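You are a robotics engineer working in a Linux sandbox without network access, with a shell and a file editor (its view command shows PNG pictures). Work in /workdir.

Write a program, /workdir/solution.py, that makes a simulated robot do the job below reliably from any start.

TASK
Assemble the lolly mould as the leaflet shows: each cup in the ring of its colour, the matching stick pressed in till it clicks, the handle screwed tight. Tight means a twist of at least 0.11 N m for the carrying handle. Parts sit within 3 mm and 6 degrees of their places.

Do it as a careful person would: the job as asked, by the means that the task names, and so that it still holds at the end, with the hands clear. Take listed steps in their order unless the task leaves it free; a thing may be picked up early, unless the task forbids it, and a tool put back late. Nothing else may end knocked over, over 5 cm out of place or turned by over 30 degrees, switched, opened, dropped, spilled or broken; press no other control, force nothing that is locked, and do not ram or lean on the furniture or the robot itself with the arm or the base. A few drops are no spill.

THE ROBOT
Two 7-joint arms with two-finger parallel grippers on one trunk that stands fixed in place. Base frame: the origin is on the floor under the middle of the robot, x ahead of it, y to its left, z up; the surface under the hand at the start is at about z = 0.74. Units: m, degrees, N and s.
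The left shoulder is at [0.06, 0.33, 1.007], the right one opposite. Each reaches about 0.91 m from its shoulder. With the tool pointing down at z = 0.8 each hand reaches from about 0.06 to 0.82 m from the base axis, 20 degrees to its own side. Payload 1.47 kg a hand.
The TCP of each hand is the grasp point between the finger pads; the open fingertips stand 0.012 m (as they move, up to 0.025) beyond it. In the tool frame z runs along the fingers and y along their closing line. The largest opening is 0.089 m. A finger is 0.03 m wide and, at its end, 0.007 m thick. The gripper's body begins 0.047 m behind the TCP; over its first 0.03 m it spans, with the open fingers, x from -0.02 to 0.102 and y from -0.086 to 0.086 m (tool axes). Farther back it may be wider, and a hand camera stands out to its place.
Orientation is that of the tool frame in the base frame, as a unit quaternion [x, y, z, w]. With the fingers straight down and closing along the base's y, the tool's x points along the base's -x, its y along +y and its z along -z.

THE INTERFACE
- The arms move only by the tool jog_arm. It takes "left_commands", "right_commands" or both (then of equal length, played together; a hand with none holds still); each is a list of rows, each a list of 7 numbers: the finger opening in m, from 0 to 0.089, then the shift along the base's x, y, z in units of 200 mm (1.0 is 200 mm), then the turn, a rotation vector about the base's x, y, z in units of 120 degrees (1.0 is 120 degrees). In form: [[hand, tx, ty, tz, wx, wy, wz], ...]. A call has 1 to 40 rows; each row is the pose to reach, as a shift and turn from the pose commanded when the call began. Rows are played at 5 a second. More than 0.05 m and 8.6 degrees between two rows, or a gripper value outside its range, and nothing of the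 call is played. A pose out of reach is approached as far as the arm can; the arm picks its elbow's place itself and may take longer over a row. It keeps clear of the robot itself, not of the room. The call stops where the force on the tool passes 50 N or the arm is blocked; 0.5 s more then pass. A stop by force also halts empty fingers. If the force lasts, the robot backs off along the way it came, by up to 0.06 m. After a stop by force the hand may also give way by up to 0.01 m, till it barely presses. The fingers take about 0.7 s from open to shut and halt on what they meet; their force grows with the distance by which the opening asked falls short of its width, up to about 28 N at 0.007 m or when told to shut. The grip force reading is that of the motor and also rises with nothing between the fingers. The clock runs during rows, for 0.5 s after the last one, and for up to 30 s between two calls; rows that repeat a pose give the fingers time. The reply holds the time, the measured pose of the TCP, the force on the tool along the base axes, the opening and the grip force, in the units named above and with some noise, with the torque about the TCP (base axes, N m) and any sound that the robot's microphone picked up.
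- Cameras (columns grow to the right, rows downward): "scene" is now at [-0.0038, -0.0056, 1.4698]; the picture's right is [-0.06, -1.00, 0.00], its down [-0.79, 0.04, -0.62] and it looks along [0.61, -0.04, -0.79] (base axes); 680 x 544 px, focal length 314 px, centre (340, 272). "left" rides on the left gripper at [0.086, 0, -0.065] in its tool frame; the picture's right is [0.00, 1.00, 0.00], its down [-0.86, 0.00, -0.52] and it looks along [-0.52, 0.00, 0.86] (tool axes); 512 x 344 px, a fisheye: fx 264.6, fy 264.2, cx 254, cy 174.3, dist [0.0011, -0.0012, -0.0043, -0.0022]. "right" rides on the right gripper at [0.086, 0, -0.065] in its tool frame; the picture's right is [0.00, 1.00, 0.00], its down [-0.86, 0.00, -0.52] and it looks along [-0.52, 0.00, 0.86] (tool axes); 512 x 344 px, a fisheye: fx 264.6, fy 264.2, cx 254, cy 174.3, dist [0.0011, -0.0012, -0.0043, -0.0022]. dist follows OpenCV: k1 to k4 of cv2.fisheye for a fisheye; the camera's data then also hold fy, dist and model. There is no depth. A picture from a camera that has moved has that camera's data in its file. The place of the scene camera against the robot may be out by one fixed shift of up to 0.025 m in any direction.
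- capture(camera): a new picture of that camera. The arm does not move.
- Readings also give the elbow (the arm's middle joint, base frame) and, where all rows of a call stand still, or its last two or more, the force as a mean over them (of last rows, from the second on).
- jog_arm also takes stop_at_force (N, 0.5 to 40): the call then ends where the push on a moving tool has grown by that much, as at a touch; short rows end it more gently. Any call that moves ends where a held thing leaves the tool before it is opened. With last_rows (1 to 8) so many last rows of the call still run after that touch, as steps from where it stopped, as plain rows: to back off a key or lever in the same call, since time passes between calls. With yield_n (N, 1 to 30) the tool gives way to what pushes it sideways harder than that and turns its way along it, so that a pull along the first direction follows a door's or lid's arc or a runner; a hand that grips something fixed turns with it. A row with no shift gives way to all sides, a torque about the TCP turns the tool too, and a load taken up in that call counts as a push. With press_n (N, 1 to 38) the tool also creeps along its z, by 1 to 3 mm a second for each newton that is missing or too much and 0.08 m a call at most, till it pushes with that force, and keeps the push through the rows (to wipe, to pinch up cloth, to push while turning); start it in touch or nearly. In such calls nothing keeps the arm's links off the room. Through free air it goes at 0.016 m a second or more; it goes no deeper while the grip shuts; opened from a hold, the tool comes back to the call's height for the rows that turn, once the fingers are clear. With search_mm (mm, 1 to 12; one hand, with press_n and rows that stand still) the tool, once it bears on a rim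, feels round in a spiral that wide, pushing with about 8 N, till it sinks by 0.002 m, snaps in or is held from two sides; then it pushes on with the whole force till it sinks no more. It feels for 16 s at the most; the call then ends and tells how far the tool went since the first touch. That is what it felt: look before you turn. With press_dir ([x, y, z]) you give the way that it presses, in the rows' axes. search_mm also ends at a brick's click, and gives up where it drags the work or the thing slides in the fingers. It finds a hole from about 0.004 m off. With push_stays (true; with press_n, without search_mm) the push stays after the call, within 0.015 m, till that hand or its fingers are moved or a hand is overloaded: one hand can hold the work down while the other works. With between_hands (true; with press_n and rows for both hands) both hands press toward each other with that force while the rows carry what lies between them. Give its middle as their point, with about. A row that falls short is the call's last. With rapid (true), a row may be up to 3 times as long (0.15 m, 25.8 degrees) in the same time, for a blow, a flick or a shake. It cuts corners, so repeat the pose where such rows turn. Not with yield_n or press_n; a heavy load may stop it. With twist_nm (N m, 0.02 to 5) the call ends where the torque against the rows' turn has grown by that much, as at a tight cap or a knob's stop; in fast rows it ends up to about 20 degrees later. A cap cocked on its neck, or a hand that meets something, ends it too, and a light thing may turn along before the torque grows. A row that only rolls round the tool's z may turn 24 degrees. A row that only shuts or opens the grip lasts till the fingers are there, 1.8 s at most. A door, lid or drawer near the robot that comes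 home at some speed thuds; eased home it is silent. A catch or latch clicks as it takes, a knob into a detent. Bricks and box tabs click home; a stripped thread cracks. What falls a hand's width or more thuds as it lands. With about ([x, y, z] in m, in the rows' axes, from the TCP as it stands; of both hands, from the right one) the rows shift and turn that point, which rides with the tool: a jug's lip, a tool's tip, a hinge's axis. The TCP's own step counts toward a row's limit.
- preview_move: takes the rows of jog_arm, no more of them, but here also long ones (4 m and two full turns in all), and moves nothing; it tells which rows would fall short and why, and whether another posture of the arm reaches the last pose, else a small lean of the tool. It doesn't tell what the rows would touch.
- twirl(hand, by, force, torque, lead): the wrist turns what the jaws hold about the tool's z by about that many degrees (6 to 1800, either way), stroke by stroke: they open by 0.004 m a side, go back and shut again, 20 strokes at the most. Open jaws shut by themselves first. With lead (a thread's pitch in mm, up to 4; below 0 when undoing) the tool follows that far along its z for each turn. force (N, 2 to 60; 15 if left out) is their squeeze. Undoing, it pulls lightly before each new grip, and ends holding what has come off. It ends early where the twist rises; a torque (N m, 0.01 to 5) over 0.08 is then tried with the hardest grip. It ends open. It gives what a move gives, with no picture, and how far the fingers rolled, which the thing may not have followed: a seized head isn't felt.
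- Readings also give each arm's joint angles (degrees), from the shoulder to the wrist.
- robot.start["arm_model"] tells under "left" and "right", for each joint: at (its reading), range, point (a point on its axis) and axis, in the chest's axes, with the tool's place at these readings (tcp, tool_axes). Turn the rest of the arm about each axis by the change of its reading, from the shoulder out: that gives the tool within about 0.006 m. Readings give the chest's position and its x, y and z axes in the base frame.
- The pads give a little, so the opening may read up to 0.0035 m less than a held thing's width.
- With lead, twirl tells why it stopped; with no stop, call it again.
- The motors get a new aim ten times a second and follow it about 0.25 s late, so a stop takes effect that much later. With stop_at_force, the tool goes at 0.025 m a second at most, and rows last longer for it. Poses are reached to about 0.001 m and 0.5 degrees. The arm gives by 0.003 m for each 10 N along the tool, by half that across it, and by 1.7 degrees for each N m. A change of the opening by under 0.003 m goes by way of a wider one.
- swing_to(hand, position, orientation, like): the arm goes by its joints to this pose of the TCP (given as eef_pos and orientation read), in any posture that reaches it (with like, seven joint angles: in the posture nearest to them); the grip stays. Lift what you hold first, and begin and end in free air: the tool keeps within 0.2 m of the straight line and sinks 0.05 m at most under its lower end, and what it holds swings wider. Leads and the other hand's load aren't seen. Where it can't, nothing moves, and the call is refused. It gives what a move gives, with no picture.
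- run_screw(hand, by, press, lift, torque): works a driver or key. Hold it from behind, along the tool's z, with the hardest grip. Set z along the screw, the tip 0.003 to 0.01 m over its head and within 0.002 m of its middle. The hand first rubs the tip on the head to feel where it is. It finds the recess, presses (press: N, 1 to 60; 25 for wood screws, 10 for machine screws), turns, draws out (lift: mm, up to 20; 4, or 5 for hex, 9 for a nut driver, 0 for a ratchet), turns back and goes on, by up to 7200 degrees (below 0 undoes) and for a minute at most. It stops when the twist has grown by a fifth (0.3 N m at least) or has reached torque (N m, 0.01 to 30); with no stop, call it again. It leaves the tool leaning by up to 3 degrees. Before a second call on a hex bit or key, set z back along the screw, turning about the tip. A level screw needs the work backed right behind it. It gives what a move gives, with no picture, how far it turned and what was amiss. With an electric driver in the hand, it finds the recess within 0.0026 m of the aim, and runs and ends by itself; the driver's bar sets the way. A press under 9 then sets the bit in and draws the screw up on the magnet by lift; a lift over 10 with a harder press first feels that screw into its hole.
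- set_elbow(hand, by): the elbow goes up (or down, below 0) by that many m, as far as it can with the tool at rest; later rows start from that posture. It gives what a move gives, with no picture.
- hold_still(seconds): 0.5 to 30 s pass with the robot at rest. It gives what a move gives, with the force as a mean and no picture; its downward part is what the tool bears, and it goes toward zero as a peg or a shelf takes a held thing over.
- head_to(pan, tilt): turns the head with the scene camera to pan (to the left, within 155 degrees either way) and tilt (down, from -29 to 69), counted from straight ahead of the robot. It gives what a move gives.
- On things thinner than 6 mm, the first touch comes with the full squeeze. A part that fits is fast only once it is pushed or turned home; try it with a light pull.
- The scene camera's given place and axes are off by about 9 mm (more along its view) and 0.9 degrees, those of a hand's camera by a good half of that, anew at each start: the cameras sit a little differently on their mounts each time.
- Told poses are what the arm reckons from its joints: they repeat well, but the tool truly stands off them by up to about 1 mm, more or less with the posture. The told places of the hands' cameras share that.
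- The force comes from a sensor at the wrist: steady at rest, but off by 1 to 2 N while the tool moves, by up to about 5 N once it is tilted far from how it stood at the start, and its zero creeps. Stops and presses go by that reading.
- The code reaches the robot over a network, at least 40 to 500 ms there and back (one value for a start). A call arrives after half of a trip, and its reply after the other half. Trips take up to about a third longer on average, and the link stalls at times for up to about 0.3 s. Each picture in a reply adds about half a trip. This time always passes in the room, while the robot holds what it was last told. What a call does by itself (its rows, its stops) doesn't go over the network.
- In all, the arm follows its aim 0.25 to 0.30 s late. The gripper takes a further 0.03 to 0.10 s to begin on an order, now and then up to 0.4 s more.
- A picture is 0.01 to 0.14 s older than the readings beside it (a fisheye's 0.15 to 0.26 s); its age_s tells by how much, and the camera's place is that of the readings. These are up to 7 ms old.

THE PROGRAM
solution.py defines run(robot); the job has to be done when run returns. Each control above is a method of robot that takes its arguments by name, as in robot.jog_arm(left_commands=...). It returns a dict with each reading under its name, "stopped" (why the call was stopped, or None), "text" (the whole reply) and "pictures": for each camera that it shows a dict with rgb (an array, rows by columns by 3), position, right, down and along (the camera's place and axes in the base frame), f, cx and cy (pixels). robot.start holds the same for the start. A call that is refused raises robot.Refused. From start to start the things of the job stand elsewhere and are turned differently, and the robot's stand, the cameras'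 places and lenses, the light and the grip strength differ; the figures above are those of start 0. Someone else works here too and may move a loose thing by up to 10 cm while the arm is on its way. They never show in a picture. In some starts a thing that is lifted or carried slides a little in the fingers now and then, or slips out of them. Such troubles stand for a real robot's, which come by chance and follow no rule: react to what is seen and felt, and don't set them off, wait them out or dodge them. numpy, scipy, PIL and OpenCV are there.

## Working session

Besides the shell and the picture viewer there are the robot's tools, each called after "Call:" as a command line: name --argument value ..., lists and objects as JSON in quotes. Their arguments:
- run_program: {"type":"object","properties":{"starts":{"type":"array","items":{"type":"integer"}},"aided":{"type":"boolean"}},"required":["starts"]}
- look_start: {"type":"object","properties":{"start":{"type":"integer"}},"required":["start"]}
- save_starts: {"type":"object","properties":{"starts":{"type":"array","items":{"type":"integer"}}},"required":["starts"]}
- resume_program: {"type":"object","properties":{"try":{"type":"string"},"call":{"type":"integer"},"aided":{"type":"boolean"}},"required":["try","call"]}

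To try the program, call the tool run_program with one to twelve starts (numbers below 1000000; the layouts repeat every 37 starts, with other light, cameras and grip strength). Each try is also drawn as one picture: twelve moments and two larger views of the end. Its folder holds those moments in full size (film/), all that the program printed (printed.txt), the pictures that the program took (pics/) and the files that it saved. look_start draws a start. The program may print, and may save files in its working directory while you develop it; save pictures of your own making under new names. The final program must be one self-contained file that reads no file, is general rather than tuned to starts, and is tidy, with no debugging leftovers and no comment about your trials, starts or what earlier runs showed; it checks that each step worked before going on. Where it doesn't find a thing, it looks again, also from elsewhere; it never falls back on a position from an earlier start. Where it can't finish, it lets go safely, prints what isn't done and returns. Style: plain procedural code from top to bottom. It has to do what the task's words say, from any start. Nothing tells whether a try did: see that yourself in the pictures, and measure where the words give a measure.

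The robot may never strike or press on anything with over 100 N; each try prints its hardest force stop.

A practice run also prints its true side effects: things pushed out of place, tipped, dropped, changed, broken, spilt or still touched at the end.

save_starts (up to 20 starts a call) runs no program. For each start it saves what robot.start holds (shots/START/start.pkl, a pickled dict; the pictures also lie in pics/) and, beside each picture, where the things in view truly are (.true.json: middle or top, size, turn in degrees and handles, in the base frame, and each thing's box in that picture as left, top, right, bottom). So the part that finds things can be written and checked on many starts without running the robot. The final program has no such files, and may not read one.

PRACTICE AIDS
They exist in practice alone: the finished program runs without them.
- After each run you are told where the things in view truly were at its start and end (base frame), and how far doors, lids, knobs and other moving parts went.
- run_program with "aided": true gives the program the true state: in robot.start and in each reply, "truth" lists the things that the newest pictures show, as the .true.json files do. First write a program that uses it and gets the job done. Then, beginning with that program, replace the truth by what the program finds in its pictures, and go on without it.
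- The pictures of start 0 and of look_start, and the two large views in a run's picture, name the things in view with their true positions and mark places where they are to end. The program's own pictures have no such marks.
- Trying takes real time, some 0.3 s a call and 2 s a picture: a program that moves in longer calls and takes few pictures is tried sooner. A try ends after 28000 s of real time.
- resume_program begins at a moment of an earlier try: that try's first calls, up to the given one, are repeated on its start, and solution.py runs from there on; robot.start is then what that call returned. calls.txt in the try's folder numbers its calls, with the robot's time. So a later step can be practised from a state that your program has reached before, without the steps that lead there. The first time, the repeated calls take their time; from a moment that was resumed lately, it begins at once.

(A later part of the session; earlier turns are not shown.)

Call:
run_program --starts '[48,52,57,61,59,42,55,53,37,38,39,44]' --aided true

```text
start 48: the program ran to its end; ended at 4016 s after 1273 calls; force stops 0; side effects: none; picture: runs/016_start48/film.png
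truly, at the start (base frame, m): lolly stand middle [0.692, 0.011, 0.787], turned -90.0 degrees; red lolly cup middle [0.541, 0.032, 0.788], turned 165.0 degrees; orange lolly cup middle [0.792, 0.187, 0.788], turned -39.0 degrees; yellow lolly cup middle [0.702, 0.212, 0.788], turned -68.0 degrees; green lolly cup middle [0.484, 0.173, 0.78], turned -162.0 degrees; blue lolly cup middle [0.488, 0.306, 0.755], turned -87.0 degrees; purple lolly cup middle [0.548, 0.179, 0.788], turned -5.0 degrees; red lolly stick middle [0.721, -0.182, 0.81], turned -90.0 degrees; orange lolly stick middle [0.601, -0.245, 0.81], turned -90.0 degrees; yellow lolly stick middle [0.601, -0.181, 0.81], turned -90.0 degrees; green lolly stick middle [0.661, -0.245, 0.81], turned -90.0 degrees; blue lolly stick middle [0.661, -0.182, 0.81], turned -90.0 degrees; purple lolly stick middle [0.721, -0.246, 0.81], turned -90.0 degrees; carrying handle middle [0.813, -0.225, 0.802], turned 86.0 degrees; tea towel middle [0.635, 0.497, 0.761], its own corners [[0.753, 0.516, 0.741], [0.626, 0.57, 0.741], [0.567, 0.429, 0.741], [0.594, 0.386, 0.74]], 22% lying open; white backdrop board middle [0.692, 0.011, 0.744], turned -90.0 degrees
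truly, at the end (base frame, m): lolly stand middle [0.652, 0.031, 0.787], turned -90.0 degrees; red lolly cup middle [0.653, 0.091, 0.796], turned 160.0 degrees; orange lolly cup middle [0.705, 0.061, 0.796], turned -36.0 degrees; yellow lolly cup middle [0.705, 0.0, 0.796], turned -69.0 degrees; green lolly cup middle [0.651, -0.028, 0.796], turned -149.0 degrees; blue lolly cup middle [0.601, 0.001, 0.796], turned -44.0 degrees; purple lolly cup middle [0.602, 0.061, 0.796], turned 1.0 degrees; red lolly stick middle [0.653, 0.091, 0.832], turned -52.0 degrees; orange lolly stick middle [0.705, 0.061, 0.831], turned -82.0 degrees; yellow lolly stick middle [0.705, 0.0, 0.831], turned -89.0 degrees; green lolly stick middle [0.651, -0.028, 0.831], turned -56.0 degrees; blue lolly stick middle [0.601, 0.001, 0.831], turned -86.0 degrees; purple lolly stick middle [0.602, 0.061, 0.831], turned -89.0 degrees; carrying handle middle [0.652, 0.031, 0.869], turned -123.0 degrees; tea towel middle [0.633, 0.496, 0.76], its own corners [[0.753, 0.516, 0.741], [0.626, 0.571, 0.741], [0.565, 0.428, 0.741], [0.594, 0.387, 0.74]], 22% lying open
Setback: the blue stick slipped out of the fingers
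Setback: the purple stick may have slid in the fingers
Setback: no way was found to bring in the purple stick
Setback: the handle slipped out of the fingers
Setback: the fingers met something on their way to the handle
Setback: the handle isn't seen
Setback: the fingers met something on their way to the handle
Setback: no way was found to bring in the handle
Setback: the handle may have slid in the fingers
Setback: the handle didn't go in
Setback: the handle isn't where it was
The green stick isn't seen at its place.
Setback: the green stick didn't click and is to be gripped anew
Setback: the green stick didn't click and is to be gripped anew
Setback: the green stick may have slid in the fingers
Setback: the green stick didn't click and is to be gripped anew
Setback: the green stick may have slid in the fingers
Setback: the green stick didn't click and is to be gripped anew
Setback: the green stick may have slid in the fingers
Setback: the handle may have slid in the fingers
The mould is assembled and its handle is tight.

start 52: the program ran to its end; ended at 4839 s after 1526 calls; force stops 0; side effects: none; picture: runs/016_start52/film.png
truly, at the start (base frame, m): lolly stand middle [0.67, -0.125, 0.786], turned -69.0 degrees; red lolly cup middle [0.708, 0.116, 0.788], turned 100.0 degrees; orange lolly cup middle [0.556, 0.206, 0.788], turned -140.0 degrees; yellow lolly cup middle [0.737, 0.04, 0.788], turned -86.0 degrees; green lolly cup middle [0.574, 0.093, 0.788], turned 1.0 degrees; blue lolly cup middle [0.523, -0.159, 0.788], turned 153.0 degrees; purple lolly cup middle [0.637, 0.185, 0.788], turned 115.0 degrees; red lolly stick middle [0.708, -0.288, 0.81], turned -89.0 degrees; orange lolly stick middle [0.589, -0.353, 0.81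], turned -89.0 degrees; yellow lolly stick middle [0.588, -0.289, 0.81], turned -89.0 degrees; green lolly stick middle [0.649, -0.352, 0.81], turned -89.0 degrees; blue lolly stick middle [0.648, -0.288, 0.81], turned -89.0 degrees; purple lolly stick middle [0.709, -0.352, 0.81], turned -89.0 degrees; carrying handle middle [0.524, -0.393, 0.802], turned 54.0 degrees; drying block middle [0.674, -0.32, 0.779], turned -89.0 degrees; white backdrop board middle [0.676, -0.095, 0.744], turned -89.0 degrees
truly, at the end (base frame, m): lolly stand middle [0.591, 0.056, 0.786], turned -68.0 degrees; red lolly cup middle [0.57, 0.112, 0.796], turned 100.0 degrees; orange lolly cup middle [0.629, 0.103, 0.796], turned -158.0 degrees; yellow lolly cup middle [0.65, 0.048, 0.796], turned -17.0 degrees; green lolly cup middle [0.613, 0.001, 0.796], turned -11.0 degrees; blue lolly cup middle [0.555, 0.009, 0.796], turned 149.0 degrees; purple lolly cup middle [0.532, 0.065, 0.796], turned 121.0 degrees; red lolly stick middle [0.57, 0.112, 0.831], turned -83.0 degrees; orange lolly stick middle [0.629, 0.103, 0.831], turned -88.0 degrees; yellow lolly stick middle [0.65, 0.048, 0.831], turned -87.0 degrees; green lolly stick middle [0.613, 0.001, 0.831], turned -12.0 degrees; blue lolly stick middle [0.555, 0.009, 0.831], turned -92.0 degrees; purple lolly stick middle [0.532, 0.065, 0.831], turned -95.0 degrees; carrying handle middle [0.73, 0.11, 0.759], turned 111.0 degrees
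Setback: the stand isn't where it was
Setback: the green stick slipped out of the fingers
Setback: no way was found to bring in the green stick
Setback: the fingers didn't close on the green stick
Setback: no way was found to bring in the green stick
Setback: no way was found to bring in the green stick
Setback: no way was found to bring in the green stick
Setback: no way was found to bring in the green stick
Setback: the handle slipped out of the fingers
Setback: no way was found to bring in the handle
Setback: no way was found to bring in the handle
Setback: the fingers met something on their way to the stand
Setback: the fingers met something on their way to the stand
Setback: the fingers met something on their way to the stand
Setback: the handle isn't seen
Setback: no way was found to bring in the handle
Setback: no way was found to bring in the handle
Setback: the handle isn't seen
Setback: no way was found to bring in the handle
The orange stick isn't seen at its place.
Setback: the handle isn't seen
Not done: handle

start 57: the program ran to its end; ended at 1261 s after 433 calls; force stops 0; side effects: none; picture: runs/016_start57/film.png
truly, at the start (base frame, m): lolly stand middle [0.566, 0.084, 0.787], turned -170.0 degrees; red lolly cup middle [0.665, 0.314, 0.789], turned -148.0 degrees; orange lolly cup middle [0.718, 0.118, 0.788], turned -14.0 degrees; yellow lolly cup middle [0.786, 0.287, 0.789], turned -173.0 degrees; green lolly cup middle [0.64, 0.228, 0.788], turned -16.0 degrees; blue lolly cup middle [0.794, 0.022, 0.788], turned -27.0 degrees; purple lolly cup middle [0.457, 0.29, 0.78], turned -110.0 degrees; red lolly stick middle [0.721, -0.123, 0.81], turned -90.0 degrees; orange lolly stick middle [0.601, -0.187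, 0.81], turned -90.0 degrees; yellow lolly stick middle [0.601, -0.123, 0.81], turned -90.0 degrees; green lolly stick middle [0.661, -0.187, 0.81], turned -90.0 degrees; blue lolly stick middle [0.661, -0.123, 0.81], turned -90.0 degrees; purple lolly stick middle [0.721, -0.187, 0.81], turned -90.0 degrees; carrying handle middle [0.657, -0.061, 0.802], turned -77.0 degrees; white backdrop board middle [0.691, 0.07, 0.744], turned -90.0 degrees
truly, at the end (base frame, m): lolly stand middle [0.606, 0.083, 0.787], turned -169.0 degrees; red lolly cup middle [0.665, 0.095, 0.797], turned -160.0 degrees; orange lolly cup middle [0.646, 0.038, 0.796], turned -23.0 degrees; yellow lolly cup middle [0.587, 0.027, 0.796], turned -170.0 degrees; green lolly cup middle [0.547, 0.072, 0.796], turned -19.0 degrees; blue lolly cup middle [0.568, 0.129, 0.797], turned -10.0 degrees; purple lolly cup middle [0.626, 0.14, 0.797], turned -108.0 degrees; red lolly stick middle [0.665, 0.095, 0.832], turned -102.0 degrees; orange lolly stick middle [0.646, 0.038, 0.832], turned -88.0 degrees; yellow lolly stick middle [0.587, 0.027, 0.832], turned -77.0 degrees; green lolly stick middle [0.547, 0.072, 0.832], turned -109.0 degrees; blue lolly stick middle [0.568, 0.129, 0.832], turned -96.0 degrees; purple lolly stick middle [0.626, 0.14, 0.832], turned -120.0 degrees; carrying handle middle [0.606, 0.083, 0.87], turned -79.0 degrees; tea towel middle [0.633, 0.547, 0.76], its own corners [[0.753, 0.567, 0.741], [0.626, 0.621, 0.741], [0.567, 0.479, 0.741], [0.594, 0.436, 0.74]], 22% lying open
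Setback: the yellow cup slipped out of the fingers
Setback: the blue cup may have slid in the fingers
Setback: the blue stick may have slid in the fingers
Setback: the purple stick slipped out of the fingers
The mould is assembled and its handle is tight.

start 61: the program ran to its end; ended at 1239 s after 432 calls; force stops 0; side effects: none; picture: runs/016_start61/film.png
truly, at the start (base frame, m): lolly stand middle [0.626, 0.013, 0.787], turned -78.0 degrees; red lolly cup middle [0.497, 0.163, 0.788], turned -27.0 degrees; orange lolly cup middle [0.437, 0.28, 0.78], turned 13.0 degrees; yellow lolly cup middle [0.608, 0.271, 0.789], turned -119.0 degrees; green lolly cup middle [0.783, 0.203, 0.788], turned -73.0 degrees; blue lolly cup middle [0.545, 0.227, 0.789], turned 94.0 degrees; purple lolly cup middle [0.771, 0.349, 0.789], turned -158.0 degrees; red lolly stick middle [0.671, -0.173, 0.81], turned -90.0 degrees; orange lolly stick middle [0.551, -0.237, 0.81], turned -90.0 degrees; yellow lolly stick middle [0.551, -0.173, 0.81], turned -90.0 degrees; green lolly stick middle [0.611, -0.237, 0.81], turned -90.0 degrees; blue lolly stick middle [0.611, -0.173, 0.81], turned -90.0 degrees; purple lolly stick middle [0.671, -0.237, 0.81], turned -90.0 degrees; carrying handle middle [0.633, -0.309, 0.802], turned -165.0 degrees; drying block middle [0.636, -0.205, 0.779], turned -90.0 degrees; white backdrop board middle [0.641, 0.02, 0.744], turned -90.0 degrees
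truly, at the end (base frame, m): lolly stand middle [0.626, 0.013, 0.787], turned -78.0 degrees; red lolly cup middle [0.614, 0.073, 0.796], turned -32.0 degrees; orange lolly cup middle [0.671, 0.053, 0.796], turned 71.0 degrees; yellow lolly cup middle [0.683, -0.005, 0.796], turned -126.0 degrees; green lolly cup middle [0.639, -0.045, 0.796], turned -76.0 degrees; blue lolly cup middle [0.582, -0.026, 0.796], turned 86.0 degrees; purple lolly cup middle [0.57, 0.033, 0.796], turned -145.0 degrees; red lolly stick middle [0.614, 0.072, 0.831], turned -84.0 degrees; orange lolly stick middle [0.671, 0.053, 0.831], turned -96.0 degrees; yellow lolly stick middle [0.683, -0.005, 0.831], turned -110.0 degrees; green lolly stick middle [0.639, -0.045, 0.831], turned -89.0 degrees; blue lolly stick middle [0.582, -0.026, 0.831], turned -76.0 degrees; purple lolly stick middle [0.57, 0.033, 0.831], turned -120.0 degrees; carrying handle middle [0.626, 0.013, 0.869], turned -165.0 degrees; tea towel middle [0.582, 0.495, 0.76], its own corners [[0.703, 0.516, 0.741], [0.576, 0.571, 0.741], [0.514, 0.428, 0.741], [0.545, 0.386, 0.74]], 22% lying open
Setback: the stand isn't where it was
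Setback: the green cup slipped out of the fingers
Setback: the purple stick slipped out of the fingers
The mould is assembled and its handle is tight.

start 59: the program ran to its end; ended at 3881 s after 1214 calls; force stops 0; side effects: none; picture: runs/016_start59/film.png
truly, at the start (base frame, m): lolly stand middle [0.69, -0.051, 0.787], turned 37.0 degrees; red lolly cup middle [0.572, 0.261, 0.789], turned -84.0 degrees; orange lolly cup middle [0.455, 0.242, 0.78], turned 140.0 degrees; yellow lolly cup middle [0.49, 0.101, 0.78], turned -155.0 degrees; green lolly cup middle [0.621, 0.204, 0.789], turned -99.0 degrees; blue lolly cup middle [0.49, -0.206, 0.78], turned -120.0 degrees; purple lolly cup middle [0.754, 0.119, 0.788], turned 158.0 degrees; red lolly stick middle [0.708, -0.23, 0.81], turned -90.0 degrees; orange lolly stick middle [0.587, -0.294, 0.81], turned -90.0 degrees; yellow lolly stick middle [0.588, -0.229, 0.81], turned -90.0 degrees; green lolly stick middle [0.647, -0.294, 0.81], turned -90.0 degrees; blue lolly stick middle [0.648, -0.23, 0.81], turned -90.0 degrees; purple lolly stick middle [0.707, -0.294, 0.81], turned -90.0 degrees; carrying handle middle [0.563, -0.388, 0.802], turned -124.0 degrees
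truly, at the end (base frame, m): lolly stand middle [0.671, -0.072, 0.787], turned 38.0 degrees; red lolly cup middle [0.625, -0.109, 0.796], turned -84.0 degrees; orange lolly cup middle [0.616, -0.05, 0.796], turned 121.0 degrees; yellow lolly cup middle [0.664, -0.012, 0.796], turned -86.0 degrees; green lolly cup middle [0.719, -0.036, 0.796], turned -101.0 degrees; blue lolly cup middle [0.728, -0.094, 0.796], turned -177.0 degrees; purple lolly cup middle [0.681, -0.131, 0.796], turned 153.0 degrees; red lolly stick middle [0.625, -0.109, 0.831], turned -95.0 degrees; orange lolly stick middle [0.616, -0.05, 0.831], turned -82.0 degrees; yellow lolly stick middle [0.664, -0.012, 0.831], turned -89.0 degrees; green lolly stick middle [0.642, -0.188, 0.793], turned -163.0 degrees; blue lolly stick middle [0.728, -0.094, 0.831], turned -81.0 degrees; purple lolly stick middle [0.681, -0.131, 0.831], turned -91.0 degrees; carrying handle middle [0.563, -0.388, 0.802], turned -124.0 degrees; tea towel middle [0.633, 0.446, 0.76], its own corners [[0.753, 0.466, 0.741], [0.626, 0.521, 0.741], [0.566, 0.379, 0.741], [0.594, 0.337, 0.74]], 22% lying open
Setback: the yellow cup slipped out of the fingers
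Setback: the stand isn't where it was
Setback: the green stick slipped out of the fingers
Setback: the green stick isn't seen
Setback: the green stick isn't seen
Setback: the green stick isn't seen
Setback: the green stick isn't seen
Setback: the green stick isn't seen
Setback: the green stick isn't seen
Setback: the green stick isn't seen
Setback: the green stick isn't seen
Setback: the green stick isn't seen
Setback: the green stick isn't seen
Setback: the green stick isn't seen
Not done: green stick, handle

start 42: the program ran to its end; ended at 2111 s after 945 calls; force stops 0; side effects: none; picture: runs/016_start42/film.png
truly, at the start (base frame, m): lolly stand middle [0.519, 0.001, 0.787], turned 157.0 degrees; red lolly cup middle [0.499, 0.149, 0.788], turned 99.0 degrees; orange lolly cup middle [0.595, 0.164, 0.789], turned 63.0 degrees; yellow lolly cup middle [0.756, 0.165, 0.789], turned -24.0 degrees; green lolly cup middle [0.678, 0.106, 0.788], turned 1.0 degrees; blue lolly cup middle [0.485, 0.229, 0.789], turned 29.0 degrees; purple lolly cup middle [0.72, -0.032, 0.788], turned 136.0 degrees; red lolly stick middle [0.671, -0.223, 0.81], turned -90.0 degrees; orange lolly stick middle [0.551, -0.287, 0.81], turned -90.0 degrees; yellow lolly stick middle [0.551, -0.223, 0.81], turned -90.0 degrees; green lolly stick middle [0.611, -0.287, 0.81], turned -90.0 degrees; blue lolly stick middle [0.611, -0.223, 0.81], turned -90.0 degrees; purple lolly stick middle [0.671, -0.287, 0.81], turned -90.0 degrees; carrying handle middle [0.455, -0.155, 0.794], turned -177.0 degrees; tea towel middle [0.585, 0.447, 0.761], its own corners [[0.703, 0.467, 0.741], [0.576, 0.521, 0.741], [0.517, 0.379, 0.741], [0.544, 0.336, 0.74]],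 22% lying open; drying block middle [0.636, -0.255, 0.779], turned -90.0 degrees
truly, at the end (base frame, m): lolly stand middle [0.561, 0.003, 0.787], turned 159.0 degrees; red lolly cup middle [0.618, -0.018, 0.796], turned 96.0 degrees; orange lolly cup middle [0.571, -0.057, 0.796], turned 58.0 degrees; yellow lolly cup middle [0.515, -0.034, 0.796], turned -50.0 degrees; green lolly cup middle [0.505, 0.024, 0.796], turned -4.0 degrees; blue lolly cup middle [0.551, 0.062, 0.797], turned 29.0 degrees; purple lolly cup middle [0.606, 0.041, 0.796], turned 107.0 degrees; red lolly stick middle [0.671, -0.223, 0.81], turned -90.0 degrees; orange lolly stick middle [0.571, -0.057, 0.831], turned -82.0 degrees; yellow lolly stick middle [0.515, -0.035, 0.831], turned -84.0 degrees; green lolly stick middle [0.505, 0.024, 0.832], turned -86.0 degrees; blue lolly stick middle [0.396, -0.04, 0.762], turned -29.0 degrees; purple lolly stick middle [0.671, -0.286, 0.81], turned -90.0 degrees; carrying handle middle [0.455, -0.155, 0.794], turned -177.0 degrees; tea towel middle [0.582, 0.445, 0.76], its own corners [[0.703, 0.467, 0.741], [0.575, 0.521, 0.741], [0.514, 0.378, 0.741], [0.544, 0.336, 0.74]], 23% lying open
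Setback: the blue stick slipped out of the fingers
Setback: the blue stick may have slid in the fingers
Setback: the blue stick may have slid in the fingers
Setback: the blue stick may have slid in the fingers
Setback: the blue stick may have slid in the fingers
Setback: the blue stick may have slid in the fingers
Setback: the blue stick may have slid in the fingers
Setback: the blue stick may have slid in the fingers
Setback: the blue stick may have slid in the fingers
Setback: the blue stick may have slid in the fingers
Setback: the blue stick may have slid in the fingers
Setback: the blue stick may have slid in the fingers
Not done: red stick, blue stick, purple stick, handle

start 55: the program did not end by itself; ended at 105 s after 39 calls; force stops 0; side effects: none; picture: runs/016_start55/film.png
truly, at the start (base frame, m): lolly stand middle [0.716, -0.089, 0.787], turned 5.0 degrees; red lolly cup middle [0.631, 0.063, 0.788], turned -72.0 degrees; orange lolly cup middle [0.69, 0.12, 0.789], turned 87.0 degrees; yellow lolly cup middle [0.455, 0.081, 0.78], turned -142.0 degrees; green lolly cup middle [0.793, 0.09, 0.788], turned 134.0 degrees; blue lolly cup middle [0.539, 0.234, 0.789], turned 94.0 degrees; purple lolly cup middle [0.803, 0.248, 0.789], turned -134.0 degrees; red lolly stick middle [0.721, -0.273, 0.81], turned -90.0 degrees; orange lolly stick middle [0.601, -0.337, 0.81], turned -90.0 degrees; yellow lolly stick middle [0.601, -0.273, 0.81], turned -90.0 degrees; green lolly stick middle [0.661, -0.337, 0.81], turned -90.0 degrees; blue lolly stick middle [0.661, -0.273, 0.81], turned -90.0 degrees; purple lolly stick middle [0.721, -0.337, 0.81], turned -90.0 degrees; carrying handle middle [0.901, -0.3, 0.751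], turned -58.0 degrees; tea towel middle [0.635, 0.397, 0.761], its own corners [[0.753, 0.417, 0.741], [0.626, 0.471, 0.741], [0.567, 0.329, 0.741], [0.594, 0.286, 0.74]], 22% lying open
truly, at the end (base frame, m): lolly stand middle [0.716, -0.089, 0.787], turned 5.0 degrees; red lolly cup middle [0.631, 0.063, 0.788], turned -72.0 degrees; orange lolly cup middle [0.69, 0.12, 0.789], turned 87.0 degrees; yellow lolly cup middle [0.455, 0.081, 0.78], turned -142.0 degrees; green lolly cup middle [0.793, 0.09, 0.788], turned 134.0 degrees; blue lolly cup middle [0.539, 0.234, 0.789], turned 94.0 degrees; purple lolly cup middle [0.803, 0.248, 0.789], turned -134.0 degrees; red lolly stick middle [0.721, -0.273, 0.81], turned -90.0 degrees; orange lolly stick middle [0.601, -0.337, 0.81], turned -90.0 degrees; yellow lolly stick middle [0.601, -0.273, 0.81], turned -90.0 degrees; green lolly stick middle [0.661, -0.337, 0.81], turned -90.0 degrees; blue lolly stick middle [0.661, -0.273, 0.81], turned -90.0 degrees; purple lolly stick middle [0.721, -0.337, 0.81], turned -90.0 degrees; carrying handle middle [0.901, -0.3, 0.751], turned -58.0 degrees; drying block middle [0.686, -0.305, 0.779], turned -90.0 degrees; white backdrop board middle [0.691, -0.08, 0.744], turned -90.0 degrees

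start 53: the program ran to its end; ended at 1548 s after 548 calls; force stops 0; side effects: none; picture: runs/016_start53/film.png
truly, at the start (base frame, m): lolly stand middle [0.635, 0.042, 0.787], turned 151.0 degrees; red lolly cup middle [0.734, 0.203, 0.788], turned 175.0 degrees; orange lolly cup middle [0.48, 0.198, 0.78], turned 13.0 degrees; yellow lolly cup middle [0.759, -0.105, 0.788], turned 88.0 degrees; green lolly cup middle [0.583, 0.308, 0.789], turned -110.0 degrees; blue lolly cup middle [0.678, 0.311, 0.789], turned -90.0 degrees; purple lolly cup middle [0.757, 0.305, 0.789], turned -84.0 degrees; red lolly stick middle [0.714, -0.178, 0.81], turned -88.0 degrees; orange lolly stick middle [0.596, -0.246, 0.81], turned -88.0 degrees; yellow lolly stick middle [0.594, -0.182, 0.81], turned -88.0 degrees; green lolly stick middle [0.656, -0.244, 0.81], turned -88.0 degrees; blue lolly stick middle [0.654, -0.18, 0.81], turned -88.0 degrees; purple lolly stick middle [0.716, -0.242, 0.81], turned -88.0 degrees; carrying handle middle [0.817, -0.084, 0.802], turned 6.0 degrees; tea towel middle [0.634, 0.496, 0.761], its own corners [[0.753, 0.517, 0.741], [0.626, 0.571, 0.741], [0.566, 0.429, 0.741], [0.595, 0.387, 0.74]], 22% lying open
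truly, at the end (base frame, m): lolly stand middle [0.636, 0.042, 0.787], turned 151.0 degrees; red lolly cup middle [0.687, 0.014, 0.796], turned 174.0 degrees; orange lolly cup middle [0.637, -0.018, 0.796], turned 19.0 degrees; yellow lolly cup middle [0.585, 0.012, 0.796], turned 148.0 degrees; green lolly cup middle [0.583, 0.072, 0.796], turned -104.0 degrees; blue lolly cup middle [0.636, 0.102, 0.796], turned -95.0 degrees; purple lolly cup middle [0.688, 0.073, 0.796], turned 27.0 degrees; red lolly stick middle [0.766, -0.086, 0.771], turned -132.0 degrees; orange lolly stick middle [0.637, -0.018, 0.831], turned -93.0 degrees; yellow lolly stick middle [0.585, 0.012, 0.831], turned -85.0 degrees; green lolly stick middle [0.583, 0.072, 0.831], turned -88.0 degrees; blue lolly stick middle [0.636, 0.102, 0.831], turned -95.0 degrees; purple lolly stick middle [0.688, 0.073, 0.831], turned -92.0 degrees; carrying handle middle [0.817, -0.084, 0.802], turned 6.0 degrees; tea towel middle [0.633, 0.496, 0.76], its own corners [[0.753, 0.517, 0.741], [0.626, 0.571, 0.741], [0.566, 0.429, 0.741], [0.595, 0.388, 0.74]], 22% lying open
Setback: the purple cup slipped out of the fingers
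Setback: the purple cup may have slid in the fingers
Setback: the purple cup may have slid in the fingers
Setback: the orange stick slipped out of the fingers
Setback: the fingers met something on their way to the orange stick
Setback: the stand isn't where it was
Setback: it found no way there; nothing moved
Setback: it found no way there; nothing moved
Setback: it found no way there; nothing moved
Setback: it found no way there; nothing moved
Setback: it found no way there; nothing moved
Setback: it found no way there; nothing moved
Setback: it found no way there; nothing moved
Setback: it found no way there; nothing moved
Setback: it found no way there; nothing moved
Setback: it found no way there; nothing moved
Setback: it found no way there; nothing moved
Not done: red stick, handle

start 37: the program ran to its end; ended at 5640 s after 1925 calls; force stops 0; side effects: lolly stick purple on the floor; picture: runs/016_start37/film.png
truly, at the start (base frame, m): lolly stand middle [0.637, -0.02, 0.787], turned -100.0 degrees; red lolly cup middle [0.486, 0.247, 0.789], turned -132.0 degrees; orange lolly cup middle [0.427, 0.001, 0.78], turned -90.0 degrees; yellow lolly cup middle [0.8, -0.044, 0.788], turned 45.0 degrees; green lolly cup middle [0.773, 0.293, 0.789], turned 101.0 degrees; blue lolly cup middle [0.592, 0.134, 0.788], turned -69.0 degrees; purple lolly cup middle [0.769, 0.184, 0.789], turned 110.0 degrees; red lolly stick middle [0.671, -0.223, 0.81], turned -90.0 degrees; orange lolly stick middle [0.551, -0.287, 0.81], turned -90.0 degrees; yellow lolly stick middle [0.551, -0.223, 0.81], turned -90.0 degrees; green lolly stick middle [0.611, -0.287, 0.81], turned -90.0 degrees; blue lolly stick middle [0.611, -0.223, 0.81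], turned -90.0 degrees; purple lolly stick middle [0.671, -0.287, 0.81], turned -90.0 degrees; carrying handle middle [0.459, -0.133, 0.794], turned -175.0 degrees; white backdrop board middle [0.641, -0.03, 0.744], turned -90.0 degrees
truly, at the end (base frame, m): lolly stand middle [0.637, -0.02, 0.787], turned -100.0 degrees; red lolly cup middle [0.649, 0.039, 0.797], turned -102.0 degrees; orange lolly cup middle [0.694, 0.001, 0.797], turned -49.0 degrees; yellow lolly cup middle [0.684, -0.058, 0.796], turned 30.0 degrees; green lolly cup middle [0.627, -0.078, 0.796], turned 143.0 degrees; blue lolly cup middle [0.581, -0.039, 0.796], turned -69.0 degrees; purple lolly cup middle [0.592, 0.018, 0.797], turned 137.0 degrees; red lolly stick middle [0.649, 0.039, 0.832], turned -75.0 degrees; orange lolly stick middle [0.694, 0.001, 0.832], turned -107.0 degrees; yellow lolly stick middle [0.684, -0.058, 0.832], turned 173.0 degrees; green lolly stick middle [0.627, -0.078, 0.832], turned -87.0 degrees; blue lolly stick middle [0.581, -0.04, 0.832], turned -87.0 degrees; purple lolly stick middle [0.159, -0.66, 0.022], turned -123.0 degrees; carrying handle middle [0.459, -0.133, 0.794], turned -175.0 degrees; tea towel middle [0.583, 0.445, 0.76], its own corners [[0.703, 0.466, 0.741], [0.575, 0.521, 0.741], [0.515, 0.379, 0.741], [0.544, 0.336, 0.74]], 22% lying open
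Setback: the orange cup slipped out of the fingers
Setback: the green cup may have slid in the fingers
Setback: the yellow cup may have slid in the fingers
Setback: the stand isn't where it was
Setback: the purple stick slipped out of the fingers
Setback: the yellow stick slipped out of the fingers
Setback: no way was found to bring in the yellow stick
Setback: the fingers didn't close on the yellow stick
Setback: no way was found to bring in the yellow stick
Setback: the yellow stick may have slid in the fingers
Setback: the fingers met something on their way to the yellow stick
Setback: the fingers met something on their way to the yellow stick
Setback: the right hand didn't get there: out of reach
Setback: it found no way there; nothing moved
Setback: the purple stick isn't seen
Setback: the purple stick isn't seen
Setback: the purple stick isn't seen
Setback: the purple stick isn't seen
Setback: the purple stick isn't seen
Setback: the purple stick isn't seen
Setback: the purple stick isn't seen
Setback: the purple stick isn't seen
Setback: the purple stick isn't seen
Setback: the purple stick isn't seen
Not done: purple stick, handle

start 38: the program ran to its end; ended at 2586 s after 781 calls; force stops 0; side effects: none; picture: runs/016_start38/film.png
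truly, at the start (base frame, m): lolly stand middle [0.672, 0.027, 0.786], turned -171.0 degrees; red lolly cup middle [0.473, 0.088, 0.755], turned 104.0 degrees; orange lolly cup middle [0.509, 0.2, 0.78], turned -6.0 degrees; yellow lolly cup middle [0.728, 0.197, 0.788], turned -90.0 degrees; green lolly cup middle [0.813, 0.273, 0.788], turned -95.0 degrees; blue lolly cup middle [0.738, 0.314, 0.788], turned -91.0 degrees; purple lolly cup middle [0.479, -0.01, 0.756], turned 96.0 degrees; red lolly stick middle [0.715, -0.189, 0.81], turned -91.0 degrees; orange lolly stick middle [0.594, -0.251, 0.81], turned -91.0 degrees; yellow lolly stick middle [0.595, -0.187, 0.81], turned -91.0 degrees; green lolly stick middle [0.654, -0.252, 0.81], turned -91.0 degrees; blue lolly stick middle [0.655, -0.188, 0.81], turned -91.0 degrees; purple lolly stick middle [0.714, -0.253, 0.81], turned -91.0 degrees; carrying handle middle [0.805, -0.218, 0.802], turned -177.0 degrees; white backdrop board middle [0.687, 0.005, 0.744], turned -91.0 degrees
truly, at the end (base frame, m): lolly stand middle [0.653, 0.028, 0.786], turned -161.0 degrees; red lolly cup middle [0.71, 0.048, 0.796], turned 149.0 degrees; orange lolly cup middle [0.699, -0.011, 0.796], turned -14.0 degrees; yellow lolly cup middle [0.642, -0.03, 0.796], turned -93.0 degrees; green lolly cup middle [0.596, 0.007, 0.796], turned -151.0 degrees; blue lolly cup middle [0.608, 0.067, 0.796], turned -86.0 degrees; purple lolly cup middle [0.664, 0.087, 0.796], turned 129.0 degrees; red lolly stick middle [0.71, 0.048, 0.831], turned -88.0 degrees; orange lolly stick middle [0.699, -0.011, 0.831], turned -88.0 degrees; yellow lolly stick middle [0.642, -0.03, 0.831], turned 113.0 degrees; green lolly stick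 middle [0.596, 0.007, 0.831], turned -82.0 degrees; blue lolly stick middle [0.608, 0.067, 0.831], turned -84.0 degrees; purple lolly stick middle [0.664, 0.087, 0.831], turned -92.0 degrees; carrying handle middle [0.653, 0.028, 0.869], turned -6.0 degrees; tea towel middle [0.635, 0.497, 0.762], its own corners [[0.753, 0.517, 0.741], [0.626, 0.571, 0.741], [0.568, 0.43, 0.741], [0.593, 0.39, 0.742]], 22% lying open
Setback: the blue cup slipped out of the fingers
Setback: the purple cup may have slid in the fingers
Setback: the yellow stick slipped out of the fingers
Setback: the yellow stick may have slid in the fingers
Setback: no way was found to bring in the yellow stick
Setback: the handle slipped out of the fingers
Setback: no way was found to bring in the handle
Setback: the handle may have slid in the fingers
Setback: the handle slipped out of the fingers
The mould is assembled and its handle is tight.

start 39: the program ran to its end; ended at 2859 s after 1008 calls; force stops 0; side effects: none; picture: runs/016_start39/film.png
truly, at the start (base frame, m): lolly stand middle [0.499, -0.065, 0.787], turned 164.0 degrees; red lolly cup middle [0.837, -0.061, 0.78], turned -63.0 degrees; orange lolly cup middle [0.703, 0.137, 0.788], turned -84.0 degrees; yellow lolly cup middle [0.777, 0.12, 0.788], turned 66.0 degrees; green lolly cup middle [0.683, 0.018, 0.788], turned -141.0 degrees; blue lolly cup middle [0.76, 0.326, 0.789], turned -123.0 degrees; purple lolly cup middle [0.487, 0.231, 0.789], turned 149.0 degrees; red lolly stick middle [0.671, -0.223, 0.81], turned -90.0 degrees; orange lolly stick middle [0.551, -0.287, 0.81], turned -90.0 degrees; yellow lolly stick middle [0.551, -0.223, 0.81], turned -90.0 degrees; green lolly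 stick middle [0.611, -0.287, 0.81], turned -90.0 degrees; blue lolly stick middle [0.611, -0.223, 0.81], turned -90.0 degrees; purple lolly stick middle [0.671, -0.287, 0.81], turned -90.0 degrees; carrying handle middle [0.568, -0.347, 0.802], turned -56.0 degrees; tea towel middle [0.585, 0.447, 0.761], its own corners [[0.703, 0.466, 0.741], [0.576, 0.52, 0.741], [0.517, 0.379, 0.741], [0.545, 0.336, 0.74]], 22% lying open
truly, at the end (base frame, m): lolly stand middle [0.535, -0.06, 0.787], turned 168.0 degrees; red lolly cup middle [0.593, -0.073, 0.796], turned -84.0 degrees; orange lolly cup middle [0.553, -0.117, 0.796], turned 46.0 degrees; yellow lolly cup middle [0.496, -0.105, 0.796], turned 19.0 degrees; green lolly cup middle [0.478, -0.048, 0.796], turned -132.0 degrees; blue lolly cup middle [0.517, -0.004, 0.796], turned -107.0 degrees; purple lolly cup middle [0.575, -0.017, 0.796], turned -178.0 degrees; red lolly stick middle [0.593, -0.073, 0.831], turned -87.0 degrees; orange lolly stick middle [0.553, -0.117, 0.831], turned -87.0 degrees; yellow lolly stick middle [0.496, -0.105, 0.831], turned -81.0 degrees; green lolly stick middle [0.586, -0.171, 0.771], turned 89.0 degrees; blue lolly stick middle [0.517, -0.004, 0.831], turned -69.0 degrees; purple lolly stick middle [0.575, -0.017, 0.831], turned -89.0 degrees; carrying handle middle [0.568, -0.347, 0.802], turned -56.0 degrees; tea towel middle [0.582, 0.445, 0.76], its own corners [[0.703, 0.466, 0.741], [0.576, 0.521, 0.741], [0.515, 0.378, 0.741], [0.545, 0.336, 0.74]], 22% lying open
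Setback: the stand slipped out of the fingers
Setback: the purple cup slipped out of the fingers
Setback: the stand isn't where it was
Setback: the orange cup slipped out of the fingers
Setback: the orange cup may have slid in the fingers
Setback: the orange cup may have slid in the fingers
Setback: the green stick slipped out of the fingers
Setback: no way was found to bring in the green stick
Setback: no way was found to bring in the green stick
Setback: the stand slipped out of the fingers
Setback: the stand slipped out of the fingers
Setback: the stand slipped out of the fingers
Setback: the stand slipped out of the fingers
Setback: the stand slipped out of the fingers
Setback: the stand slipped out of the fingers
Setback: the stand slipped out of the fingers
Setback: the stand slipped out of the fingers
Setback: the stand slipped out of the fingers
Not done: green stick, handle

start 44: the program ran to its end; ended at 1999 s after 691 calls; force stops 0; side effects: none; picture: runs/016_start44/film.png
truly, at the start (base frame, m): lolly stand middle [0.722, -0.035, 0.787], turned -20.0 degrees; red lolly cup middle [0.494, 0.123, 0.78], turned 106.0 degrees; orange lolly cup middle [0.47, -0.046, 0.78], turned -130.0 degrees; yellow lolly cup middle [0.665, 0.153, 0.789], turned -148.0 degrees; green lolly cup middle [0.472, 0.27, 0.755], turned -91.0 degrees; blue lolly cup middle [0.476, -0.108, 0.756], turned 85.0 degrees; purple lolly cup middle [0.762, 0.244, 0.789], turned -127.0 degrees; red lolly stick middle [0.721, -0.223, 0.81], turned -90.0 degrees; orange lolly stick middle [0.601, -0.287, 0.81], turned -90.0 degrees; yellow lolly stick middle [0.601, -0.223, 0.81], turned -90.0 degrees; green lolly stick middle [0.661, -0.287, 0.81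], turned -90.0 degrees; blue lolly stick middle [0.661, -0.223, 0.81], turned -90.0 degrees; purple lolly stick middle [0.721, -0.287, 0.81], turned -90.0 degrees; carrying handle middle [0.476, -0.263, 0.752], turned -115.0 degrees; drying block middle [0.686, -0.255, 0.779], turned -90.0 degrees; tea towel middle [0.635, 0.447, 0.761], its own corners [[0.753, 0.467, 0.741], [0.626, 0.521, 0.741], [0.567, 0.379, 0.741], [0.594, 0.336, 0.74]], 22% lying open
truly, at the end (base frame, m): lolly stand middle [0.663, -0.044, 0.787], turned -20.0 degrees; red lolly cup middle [0.607, -0.022, 0.796], turned 103.0 degrees; orange lolly cup middle [0.653, 0.016, 0.797], turned -134.0 degrees; yellow lolly cup middle [0.71, -0.005, 0.796], turned -144.0 degrees; green lolly cup middle [0.719, -0.064, 0.796], turned -98.0 degrees; blue lolly cup middle [0.673, -0.102, 0.796], turned 38.0 degrees; purple lolly cup middle [0.617, -0.082, 0.796], turned -172.0 degrees; red lolly stick middle [0.607, -0.022, 0.832], turned -85.0 degrees; orange lolly stick middle [0.653, 0.016, 0.832], turned -59.0 degrees; yellow lolly stick middle [0.71, -0.005, 0.832], turned -59.0 degrees; green lolly stick middle [0.719, -0.064, 0.832], turned -86.0 degrees; blue lolly stick middle [0.673, -0.102, 0.831], turned -95.0 degrees; purple lolly stick middle [0.617, -0.082, 0.831], turned -96.0 degrees; carrying handle middle [0.663, -0.044, 0.87], turned -158.0 degrees; tea towel middle [0.633, 0.447, 0.76], its own corners [[0.753, 0.467, 0.741], [0.625, 0.521, 0.741], [0.566, 0.379, 0.741], [0.594, 0.336, 0.74]], 22% lying open
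Setback: the orange cup may have slid in the fingers
Setback: the orange stick slipped out of the fingers
Setback: the orange stick may have slid in the fingers
Setback: the right hand didn't get there: out of reach
Setback: the handle slipped out of the fingers
Setback: the left hand didn't get there: out of reach
Setback: the handle slipped out of the fingers
The mould is assembled and its handle is tight.
```

```bash
cd /workdir && cp -r src src_v5 && tail -n 14 runs/016_start55/log.txt | cut -c1-220; echo; tail -n 5 runs/016_start55/printed.txt | cut -c1-200; echo ---- 39; grep -n -B4 "SETBACK the stand slipped" runs/016_start39/log.txt | cut -c1-210 | head -12; grep -n "PLAN.*'stand'" runs/016_start{39,52}/log.txt | cut -c1-220 | head -8
```

```text
       [ 0.0007, -0.0001,  1.    ]])), 'green cup': (array([0.7926, 0.0908, 0.7478]), array([[ 1.    ,  0.    ,  0.0001],
       [-0.    ,  1.    ,  0.0002],
       [-0.0001, -0.0002,  1.    ]])), 'blue cup': (array([0.5379, 0.2353, 0.748 ]), array([[ 1.    ,  0.    , -0.0004],
       [-0.    ,  1.    ,  0.0004],
       [ 0.0004, -0.0004,  1.    ]])), 'purple cup': (array([0.8024, 0.249 , 0.7479]), array([[ 1.    ,  0.    , -0.0002],
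       [-0.    ,  1.    ,  0.0003],
       [ 0.0002, -0.0003,  1.    ]]))}, 'hidden': [], 'surveyed': False, 'part': None, 'load': None, 'put in': set(), 'done': set(), 'checked': set(), 'turned': 0, 'tight': False, 'setbacks': Counter(), 'failed grasps': 
  #33 t94 jog_a r n15  p[0.7073, -0.2317, 1.0013] F[-0.4, 0.6, 0.8] T-0.02 g0.0887 e1.23 j[-9, 31, 26, 75, -17, 68, 19] 
  #34 t98 jog_a r n15  p[0.7564, -0.3567, 0.9489] F[0.2, 0.0, 0.8] T-0.01 g0.0887 e1.14 j[-1, 53, 6, 42, -15, 84, 82] 
  #35 pic 15 right
  #36 t102 jog_a r n14  p[0.8348, -0.3125, 0.9504] F[-1.4, 0.5, 1.9] T-0.05 g0.0887 e1.18 j[-15, 46, 26, 68, -26, 40, 13] 
  #37 pic 16 right
  #38 t105 jog_a r n14  p[0.754, -0.2705, 0.9499] F[-0.3, 0.4, -0.1] T-0.03 g0.0887 e1.13 j[-14, 57, 42, 43, -25, 84, -69] 
  #39 pic 17 right

---- 39
316-  #45 t123 jog_a r n2  p[0.4976, -0.067, 0.9029] F[0.3, 0.3, 0.6] T0.0 g0.0237 e1.28 j[14, 12, 18, 113, -5, 55, 4] 
317-  #46 t127 jog_a r n14 {'stop_at_force': 5} p[0.4987, -0.0662, 0.8421] F[0.2, -0.1, 0.3] T0.0 g0.0237 e1.27 j[15, 18, 17, 117, -7, 46, 5] 
318-  #47 t129 jog_a r n2  p[0.4987, -0.0659, 0.8423] F[0.2, 1.2, 0.1] T-0.02 g0.0058 e1.27 j[15, 18, 17, 117, -7, 46, 5] 
319-  #48 t132 jog_a r n10  p[0.5551, -0.0659, 0.8578] F[-0.2, -0.4, 0.0] T-0.01 g0.0 e1.25 j[14, 25, 16, 104, -8, 52, 3] stopped in row 10 (right hand): the held thing left the tool; the commanded pose is now 
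320:SETBACK the stand slipped out of the fingers last like 0.6186730419086635 sup 0.666121712538992
--
2532-  #628 t1772 jog_a r n2  p[0.5507, -0.0654, 0.9033] F[0.4, 0.8, -0.3] T0.01 g0.0237 e1.26 j[47, 21, -21, 102, 9, 59, -21] 
2533-  #629 t1775 jog_a r n14 {'stop_at_force': 5} p[0.5506, -0.067, 0.8418] F[0.3, 0.7, -0.3] T0.0 g0.0237 e1.25 j[45, 26, -19, 106, 11, 50, -22] 
2534-  #630 t1777 jog_a r n2  p[0.55, -0.0662, 0.842] F[-1.2, 2.2, -0.4] T0.01 g0.0058 e1.25 j[45, 26, -19, 106, 11, 50, -22] 
2535-  #631 t1779 jog_a r n11  p[0.5524, -0.0539, 0.862] F[-0.5, 1.4, -0.9] T0.0 g0.0 e1.25 j[46, 25, -19, 103, 10, 53, -20] stopped in row 5 (right hand): the held thing left the tool; the commanded pose is no
2536:SETBACK the stand slipped out of the fingers last like 0.7743280149798775 sup 0.4833272043148924
--
runs/016_start39/log.txt:312:PLAN 131 {'cost': np.float64(0.0), 'name': 'stand', 'hand': 'right', 'hold': np.float64(0.09477225575051662), 'grasp': array([ 0.4984, -0.0658,  0.8428, 31.0793,  0.    ]), 'place': array([ 0
runs/016_start39/log.txt:594:PLAN 136 {'cost': np.float64(0.0), 'name': 'stand', 'hand': 'right', 'hold': np.float64(0.09477225575051662), 'grasp': array([ 0.5194, -0.0665,  0.8428, 29.8381,  0.    ]), 'place': array([ 0
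runs/016_start39/log.txt:2528:PLAN 87 {'cost': np.float64(1.35), 'name': 'stand', 'hand': 'right', 'hold': np.float64(0.09477225575051662), 'grasp': array([ 0.5506, -0.0657,  0.8429, 43.3173,  0.    ]), 'place': array([ 
runs/016_start39/log.txt:2689:PLAN 68 {'cost': np.float64(2.26), 'name': 'stand', 'hand': 'left', 'hold': np.float64(0.09477225575051662), 'grasp': array([  0.5513,  -0.0676,   0.8429, -83.996 ,  12.    ]), 'place': arra
runs/016_start39/log.txt:2851:PLAN 80 {'cost': np.float64(1.61), 'name': 'stand', 'hand': 'left', 'hold': np.float64(0.09477225575051662), 'grasp': array([ 0.5493, -0.0657,  0.8428, -8.968 ,  0.    ]), 'place': array([ 0
runs/016_start39/log.txt:3012:PLAN 71 {'cost': np.float64(2.04), 'name': 'stand', 'hand': 'left', 'hold': np.float64(0.09477225575051662), 'grasp': array([ 0.548 , -0.064 ,  0.8428, -8.9156,  0.    ]), 'place': array([ 0
runs/016_start39/log.txt:3172:PLAN 70 {'cost': np.float64(2.11), 'name': 'stand', 'hand': 'right', 'hold': np.float64(0.09477225575051662), 'grasp': array([ 0.5455, -0.0627,  0.8428, 43.8451,  0.    ]), 'place': array([ 
runs/016_start39/log.txt:3332:PLAN 81 {'cost': np.float64(1.71), 'name': 'stand', 'hand': 'left', 'hold': np.float64(0.09477225575051662), 'grasp': array([ 0.5434, -0.0649,  0.8428, -9.2381,  0.    ]), 'place': array([ 0
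```

```bash
cd /workdir && echo ---- 53; grep -n -m2 -B9 "REFUSED" runs/016_start53/log.txt | cut -c1-250; echo ---- 37; grep -n -m1 -B8 "didn't get there" runs/016_start37/log.txt | cut -c1-290;  grep -n -m1 -B4 "REFUSED" runs/016_start37/log.txt | cut -c1-250; echo ---- 44; grep -n -B3 "didn't get there" runs/016_start44/log.txt | cut -c1-330
```

```text
---- 53
1557-  #483 t1452 jog_a r n14  p[0.7389, 0.0735, 0.9995] F[-1.8, -0.5, 1.7] T-0.03 g0.0147 e1.09 j[28, 63, 6, 22, 0, 71, -14] 
1558-  #484 pic 121 right
1559-LOAD 1 red stick like 0.76 0.77 prior [0.7393 0.0735 0.9585] tilt 0.8 ERR [ 0.3  0.5 -0.5] ttilt 1
1560-SETBACK the stand isn't where it was last like 0.9037824104944209 sup 0.0
1561-WORK BGOPYbgopry cpu 303
1562-  #485 t1455 jog_a r n21  p[0.7231, 0.0583, 1.0026] F[-1.4, -0.3, 1.9] T-0.03 g0.0147 e1.02 j[29, 76, 3, -4, 3, 84, -13] right hand out of reach, approached as far as the arm can: row 2 (row 2: joint 4 at its end (1 is at the shoulder); short by
1563-  #486 t1456 jog_a r n17  p[0.7233, 0.0546, 1.0023] F[-1.6, -0.2, 1.5] T-0.03 g0.0147 e1.03 j[29, 76, 3, -2, 3, 84, -13] right hand out of reach, approached as far as the arm can: row 1 (row 1: joint 4 at its end (1 is at the shoulder); short by
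1564-  #487 t1460 set_e r n0 {'by': 0.3} p[0.7232, 0.0541, 1.0029] F[-1.7, -0.3, 1.6] T-0.05 g0.0147 e1.13 j[32, 70, 121, -3, -117, 86, -12] right hand out of reach, approached as far as the arm can: row 1
1565-  #488 t1461 jog_a r n20  p[0.7223, 0.0528, 1.0036] F[-1.7, -0.2, 1.9] T-0.04 g0.0147 e1.13 j[32, 70, 121, -4, -117, 86, -13] right hand out of reach, approached as far as the arm can: row 1 (row 1: joint 4 at its end (1 is at the shoulder); sho
1566:  #489 swing_to REFUSED it found no way there; nothing moved
1567-WORK BGOPYbgopry cpu 303
1568-  #490 t1463 jog_a r n20  p[0.7225, 0.0513, 1.0041] F[-1.6, -0.1, 1.6] T-0.05 g0.0147 e1.13 j[32, 70, 121, -3, -117, 86, -12] right hand out of reach, approached as far as the arm can: row 1 (row 1: joint 4 at its end (1 is at the shoulder); sho
1569-  #491 t1465 jog_a r n17  p[0.7229, 0.0468, 1.0041] F[-2.0, -0.2, 2.0] T-0.06 g0.0147 e1.14 j[32, 69, 121, -4, -117, 86, -12] right hand out of reach, approached as far as the arm can: row 1 (row 1: joint 4 at its end (1 is at the shoulder); sho
1570-  #492 t1467 set_e r n0 {'by': 0.3} p[0.723, 0.0468, 1.0042] F[-1.8, -0.2, 2.1] T-0.05 g0.0147 e1.14 j[32, 69, 122, -4, -118, 86, -12] right hand out of reach, approached as far as the arm can: row 1
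1571-  #493 t1470 jog_a r n19  p[0.7226, 0.0447, 1.0052] F[-1.6, 0.0, 1.6] T-0.05 g0.0147 e1.14 j[31, 70, 122, -3, -117, 88, -12] right hand out of reach, approached as far as the arm can: row 1 (row 1: joint 4 at its end (1 is at the shoulder); shor
1572:  #494 swing_to REFUSED it found no way there; nothing moved
---- 37
3952-TRACK yellow stick 0.76 [0.5992 0.1797 0.7706] tilt 109.9 ERR [ 1.2 -1.3 -0.4] ttilt 110
3953-  #1080 t3198 jog_a r n2  p[0.5571, 0.1805, 0.8997] F[0.2, 1.5, 0.1] T-0.21 g0.0317 e1.10 j[-75, -67, 111, 95, 22, 21, 55] 
3954-  #1081 t3201 jog_a r n13 {'stop_at_force': 5} p[0.5584, 0.1803, 0.8361] F[0.2, 1.3, -0.1] T-0.18 g0.0317 e1.07 j[-77, -74, 114, 94, 24, 17, 58] 
3955-  #1082 t3205 jog_a r n13 {'stop_at_force': 5} p[0.5577, 0.1811, 0.7805] F[0.1, 1.1, -0.1] T-0.18 g0.0317 e1.03 j[-79, -80, 117, 92, 26, 14, 62] stopped in row 13 (right hand): the force on the tool changed by as much as was asked; the commanded pose now lies on the row's line, as far
3956-  #1083 t3206 jog_a r n2  p[0.5576, 0.1813, 0.7802] F[0.1, 1.2, -0.1] T-0.17 g0.0152 e1.03 j[-79, -80, 117, 92, 26, 14, 62] 
3957-  #1084 t3208 jog_a r n4  p[0.5577, 0.1803, 0.8403] F[0.0, 1.2, -0.3] T-0.16 g0.0152 e1.07 j[-77, -74, 114, 94, 25, 18, 58] 
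3958-  #1085 t3212 jog_a r n13  p[0.6218, 0.0517, 0.9997] F[0.7, 0.9, -0.9] T-0.03 g0.0152 e1.12 j[-134, -60, 129, 27, 43, 101, 66] 
3959-  #1086 t3213 jog_a r n12  p[0.6247, 0.0435, 0.9997] F[1.0, 0.7, -0.8] T-0.02 g0.0152 e1.12 j[-138, -61, 133, 23, 43, 103, 68] right hand out of reach, approached as far as the arm can: row 1 (row 1: the arm is stretched; short by 0.009 m and 4.0 degrees)
3960:SETBACK the right hand didn't get there: out of reach last like 0.7634079139180747 sup 0.7634079139180747
4185-  #1145 t3373 jog_a r n7  p[0.3301, -0.5997, 1.0501] F[1.0, 0.6, -1.2] T-0.03 g0.0152 e1.11 j[-120, 76, 128, 116, -58, 116, 54] 
4186-  #1146 t3375 jog_a r n7  p[0.5997, -0.6009, 1.0494] F[0.8, 0.4, -1.1] T-0.03 g0.0152 e1.15 j[-66, 64, 102, 62, -70, 111, 28] 
4187-  #1147 t3378 set_e r n0 {'by': 0.3} p[0.6, -0.6003, 1.0496] F[0.9, 0.4, -0.9] T-0.03 g0.0152 e1.15 j[-66, 64, 102, 62, -70, 111, 28] right hand out of reach, approached as far as the arm can: row 1
4188-  #1148 t3380 jog_a r n7  p[0.3295, -0.6, 1.0495] F[0.6, 1.0, -0.7] T-0.03 g0.0152 e1.11 j[-120, 75, 128, 116, -57, 115, 53] 
4189:  #1149 swing_to REFUSED it found no way there; nothing moved
---- 44
1538-SHIFT stand belief [ 0.0712 -0.0366  0.    ]
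1539-  #459 t1243 jog_a r n4  p[0.6607, -0.2868, 0.9091] F[0.0, 0.2, -1.1] T0.03 g0.0151 e1.25 j[-30, 25, 37, 103, -16, 46, -6] 
1540-  #460 t1246 jog_a r n13  p[0.7623, -0.1086, 0.9997] F[-0.1, 0.9, -0.6] T0.0 g0.0151 e1.11 j[11, 61, 28, 24, -25, 86, 0] right hand out of reach, approached as far as the arm can: row 9 (row 9: the arm is stretched; short by 0.004 m and 0.0 degrees)
1541:SETBACK the right hand didn't get there: out of reach last like 0.8353752547250185 sup 0.8353752547250185
--
1923-  #591 t1586 jog_a l n4  p[0.4302, -0.252, 0.8307] F[-0.2, -1.1, -1.7] T0.14 g0.0293 e1.15 j[-78, -54, 131, 94, 16, 27, 50] 
1924-  #592 t1590 jog_a l n13  p[0.5382, -0.1458, 0.9991] F[-0.1, -1.5, -0.4] T-0.02 g0.0293 e1.12 j[-129, -60, 140, 22, 39, 103, 73] 
1925-  #593 t1591 jog_a l n12  p[0.538, -0.1459, 0.9988] F[-0.2, -1.4, -0.8] T-0.02 g0.0293 e1.12 j[-130, -60, 141, 22, 39, 103, 73] left hand out of reach, approached as far as the arm can: row 1 (row 1: the arm is stretched; short by 0.02 m and 8.0 degrees)
1926:SETBACK the left hand didn't get there: out of reach last like 0.5475800122021577 sup 0.5475800122021577
```

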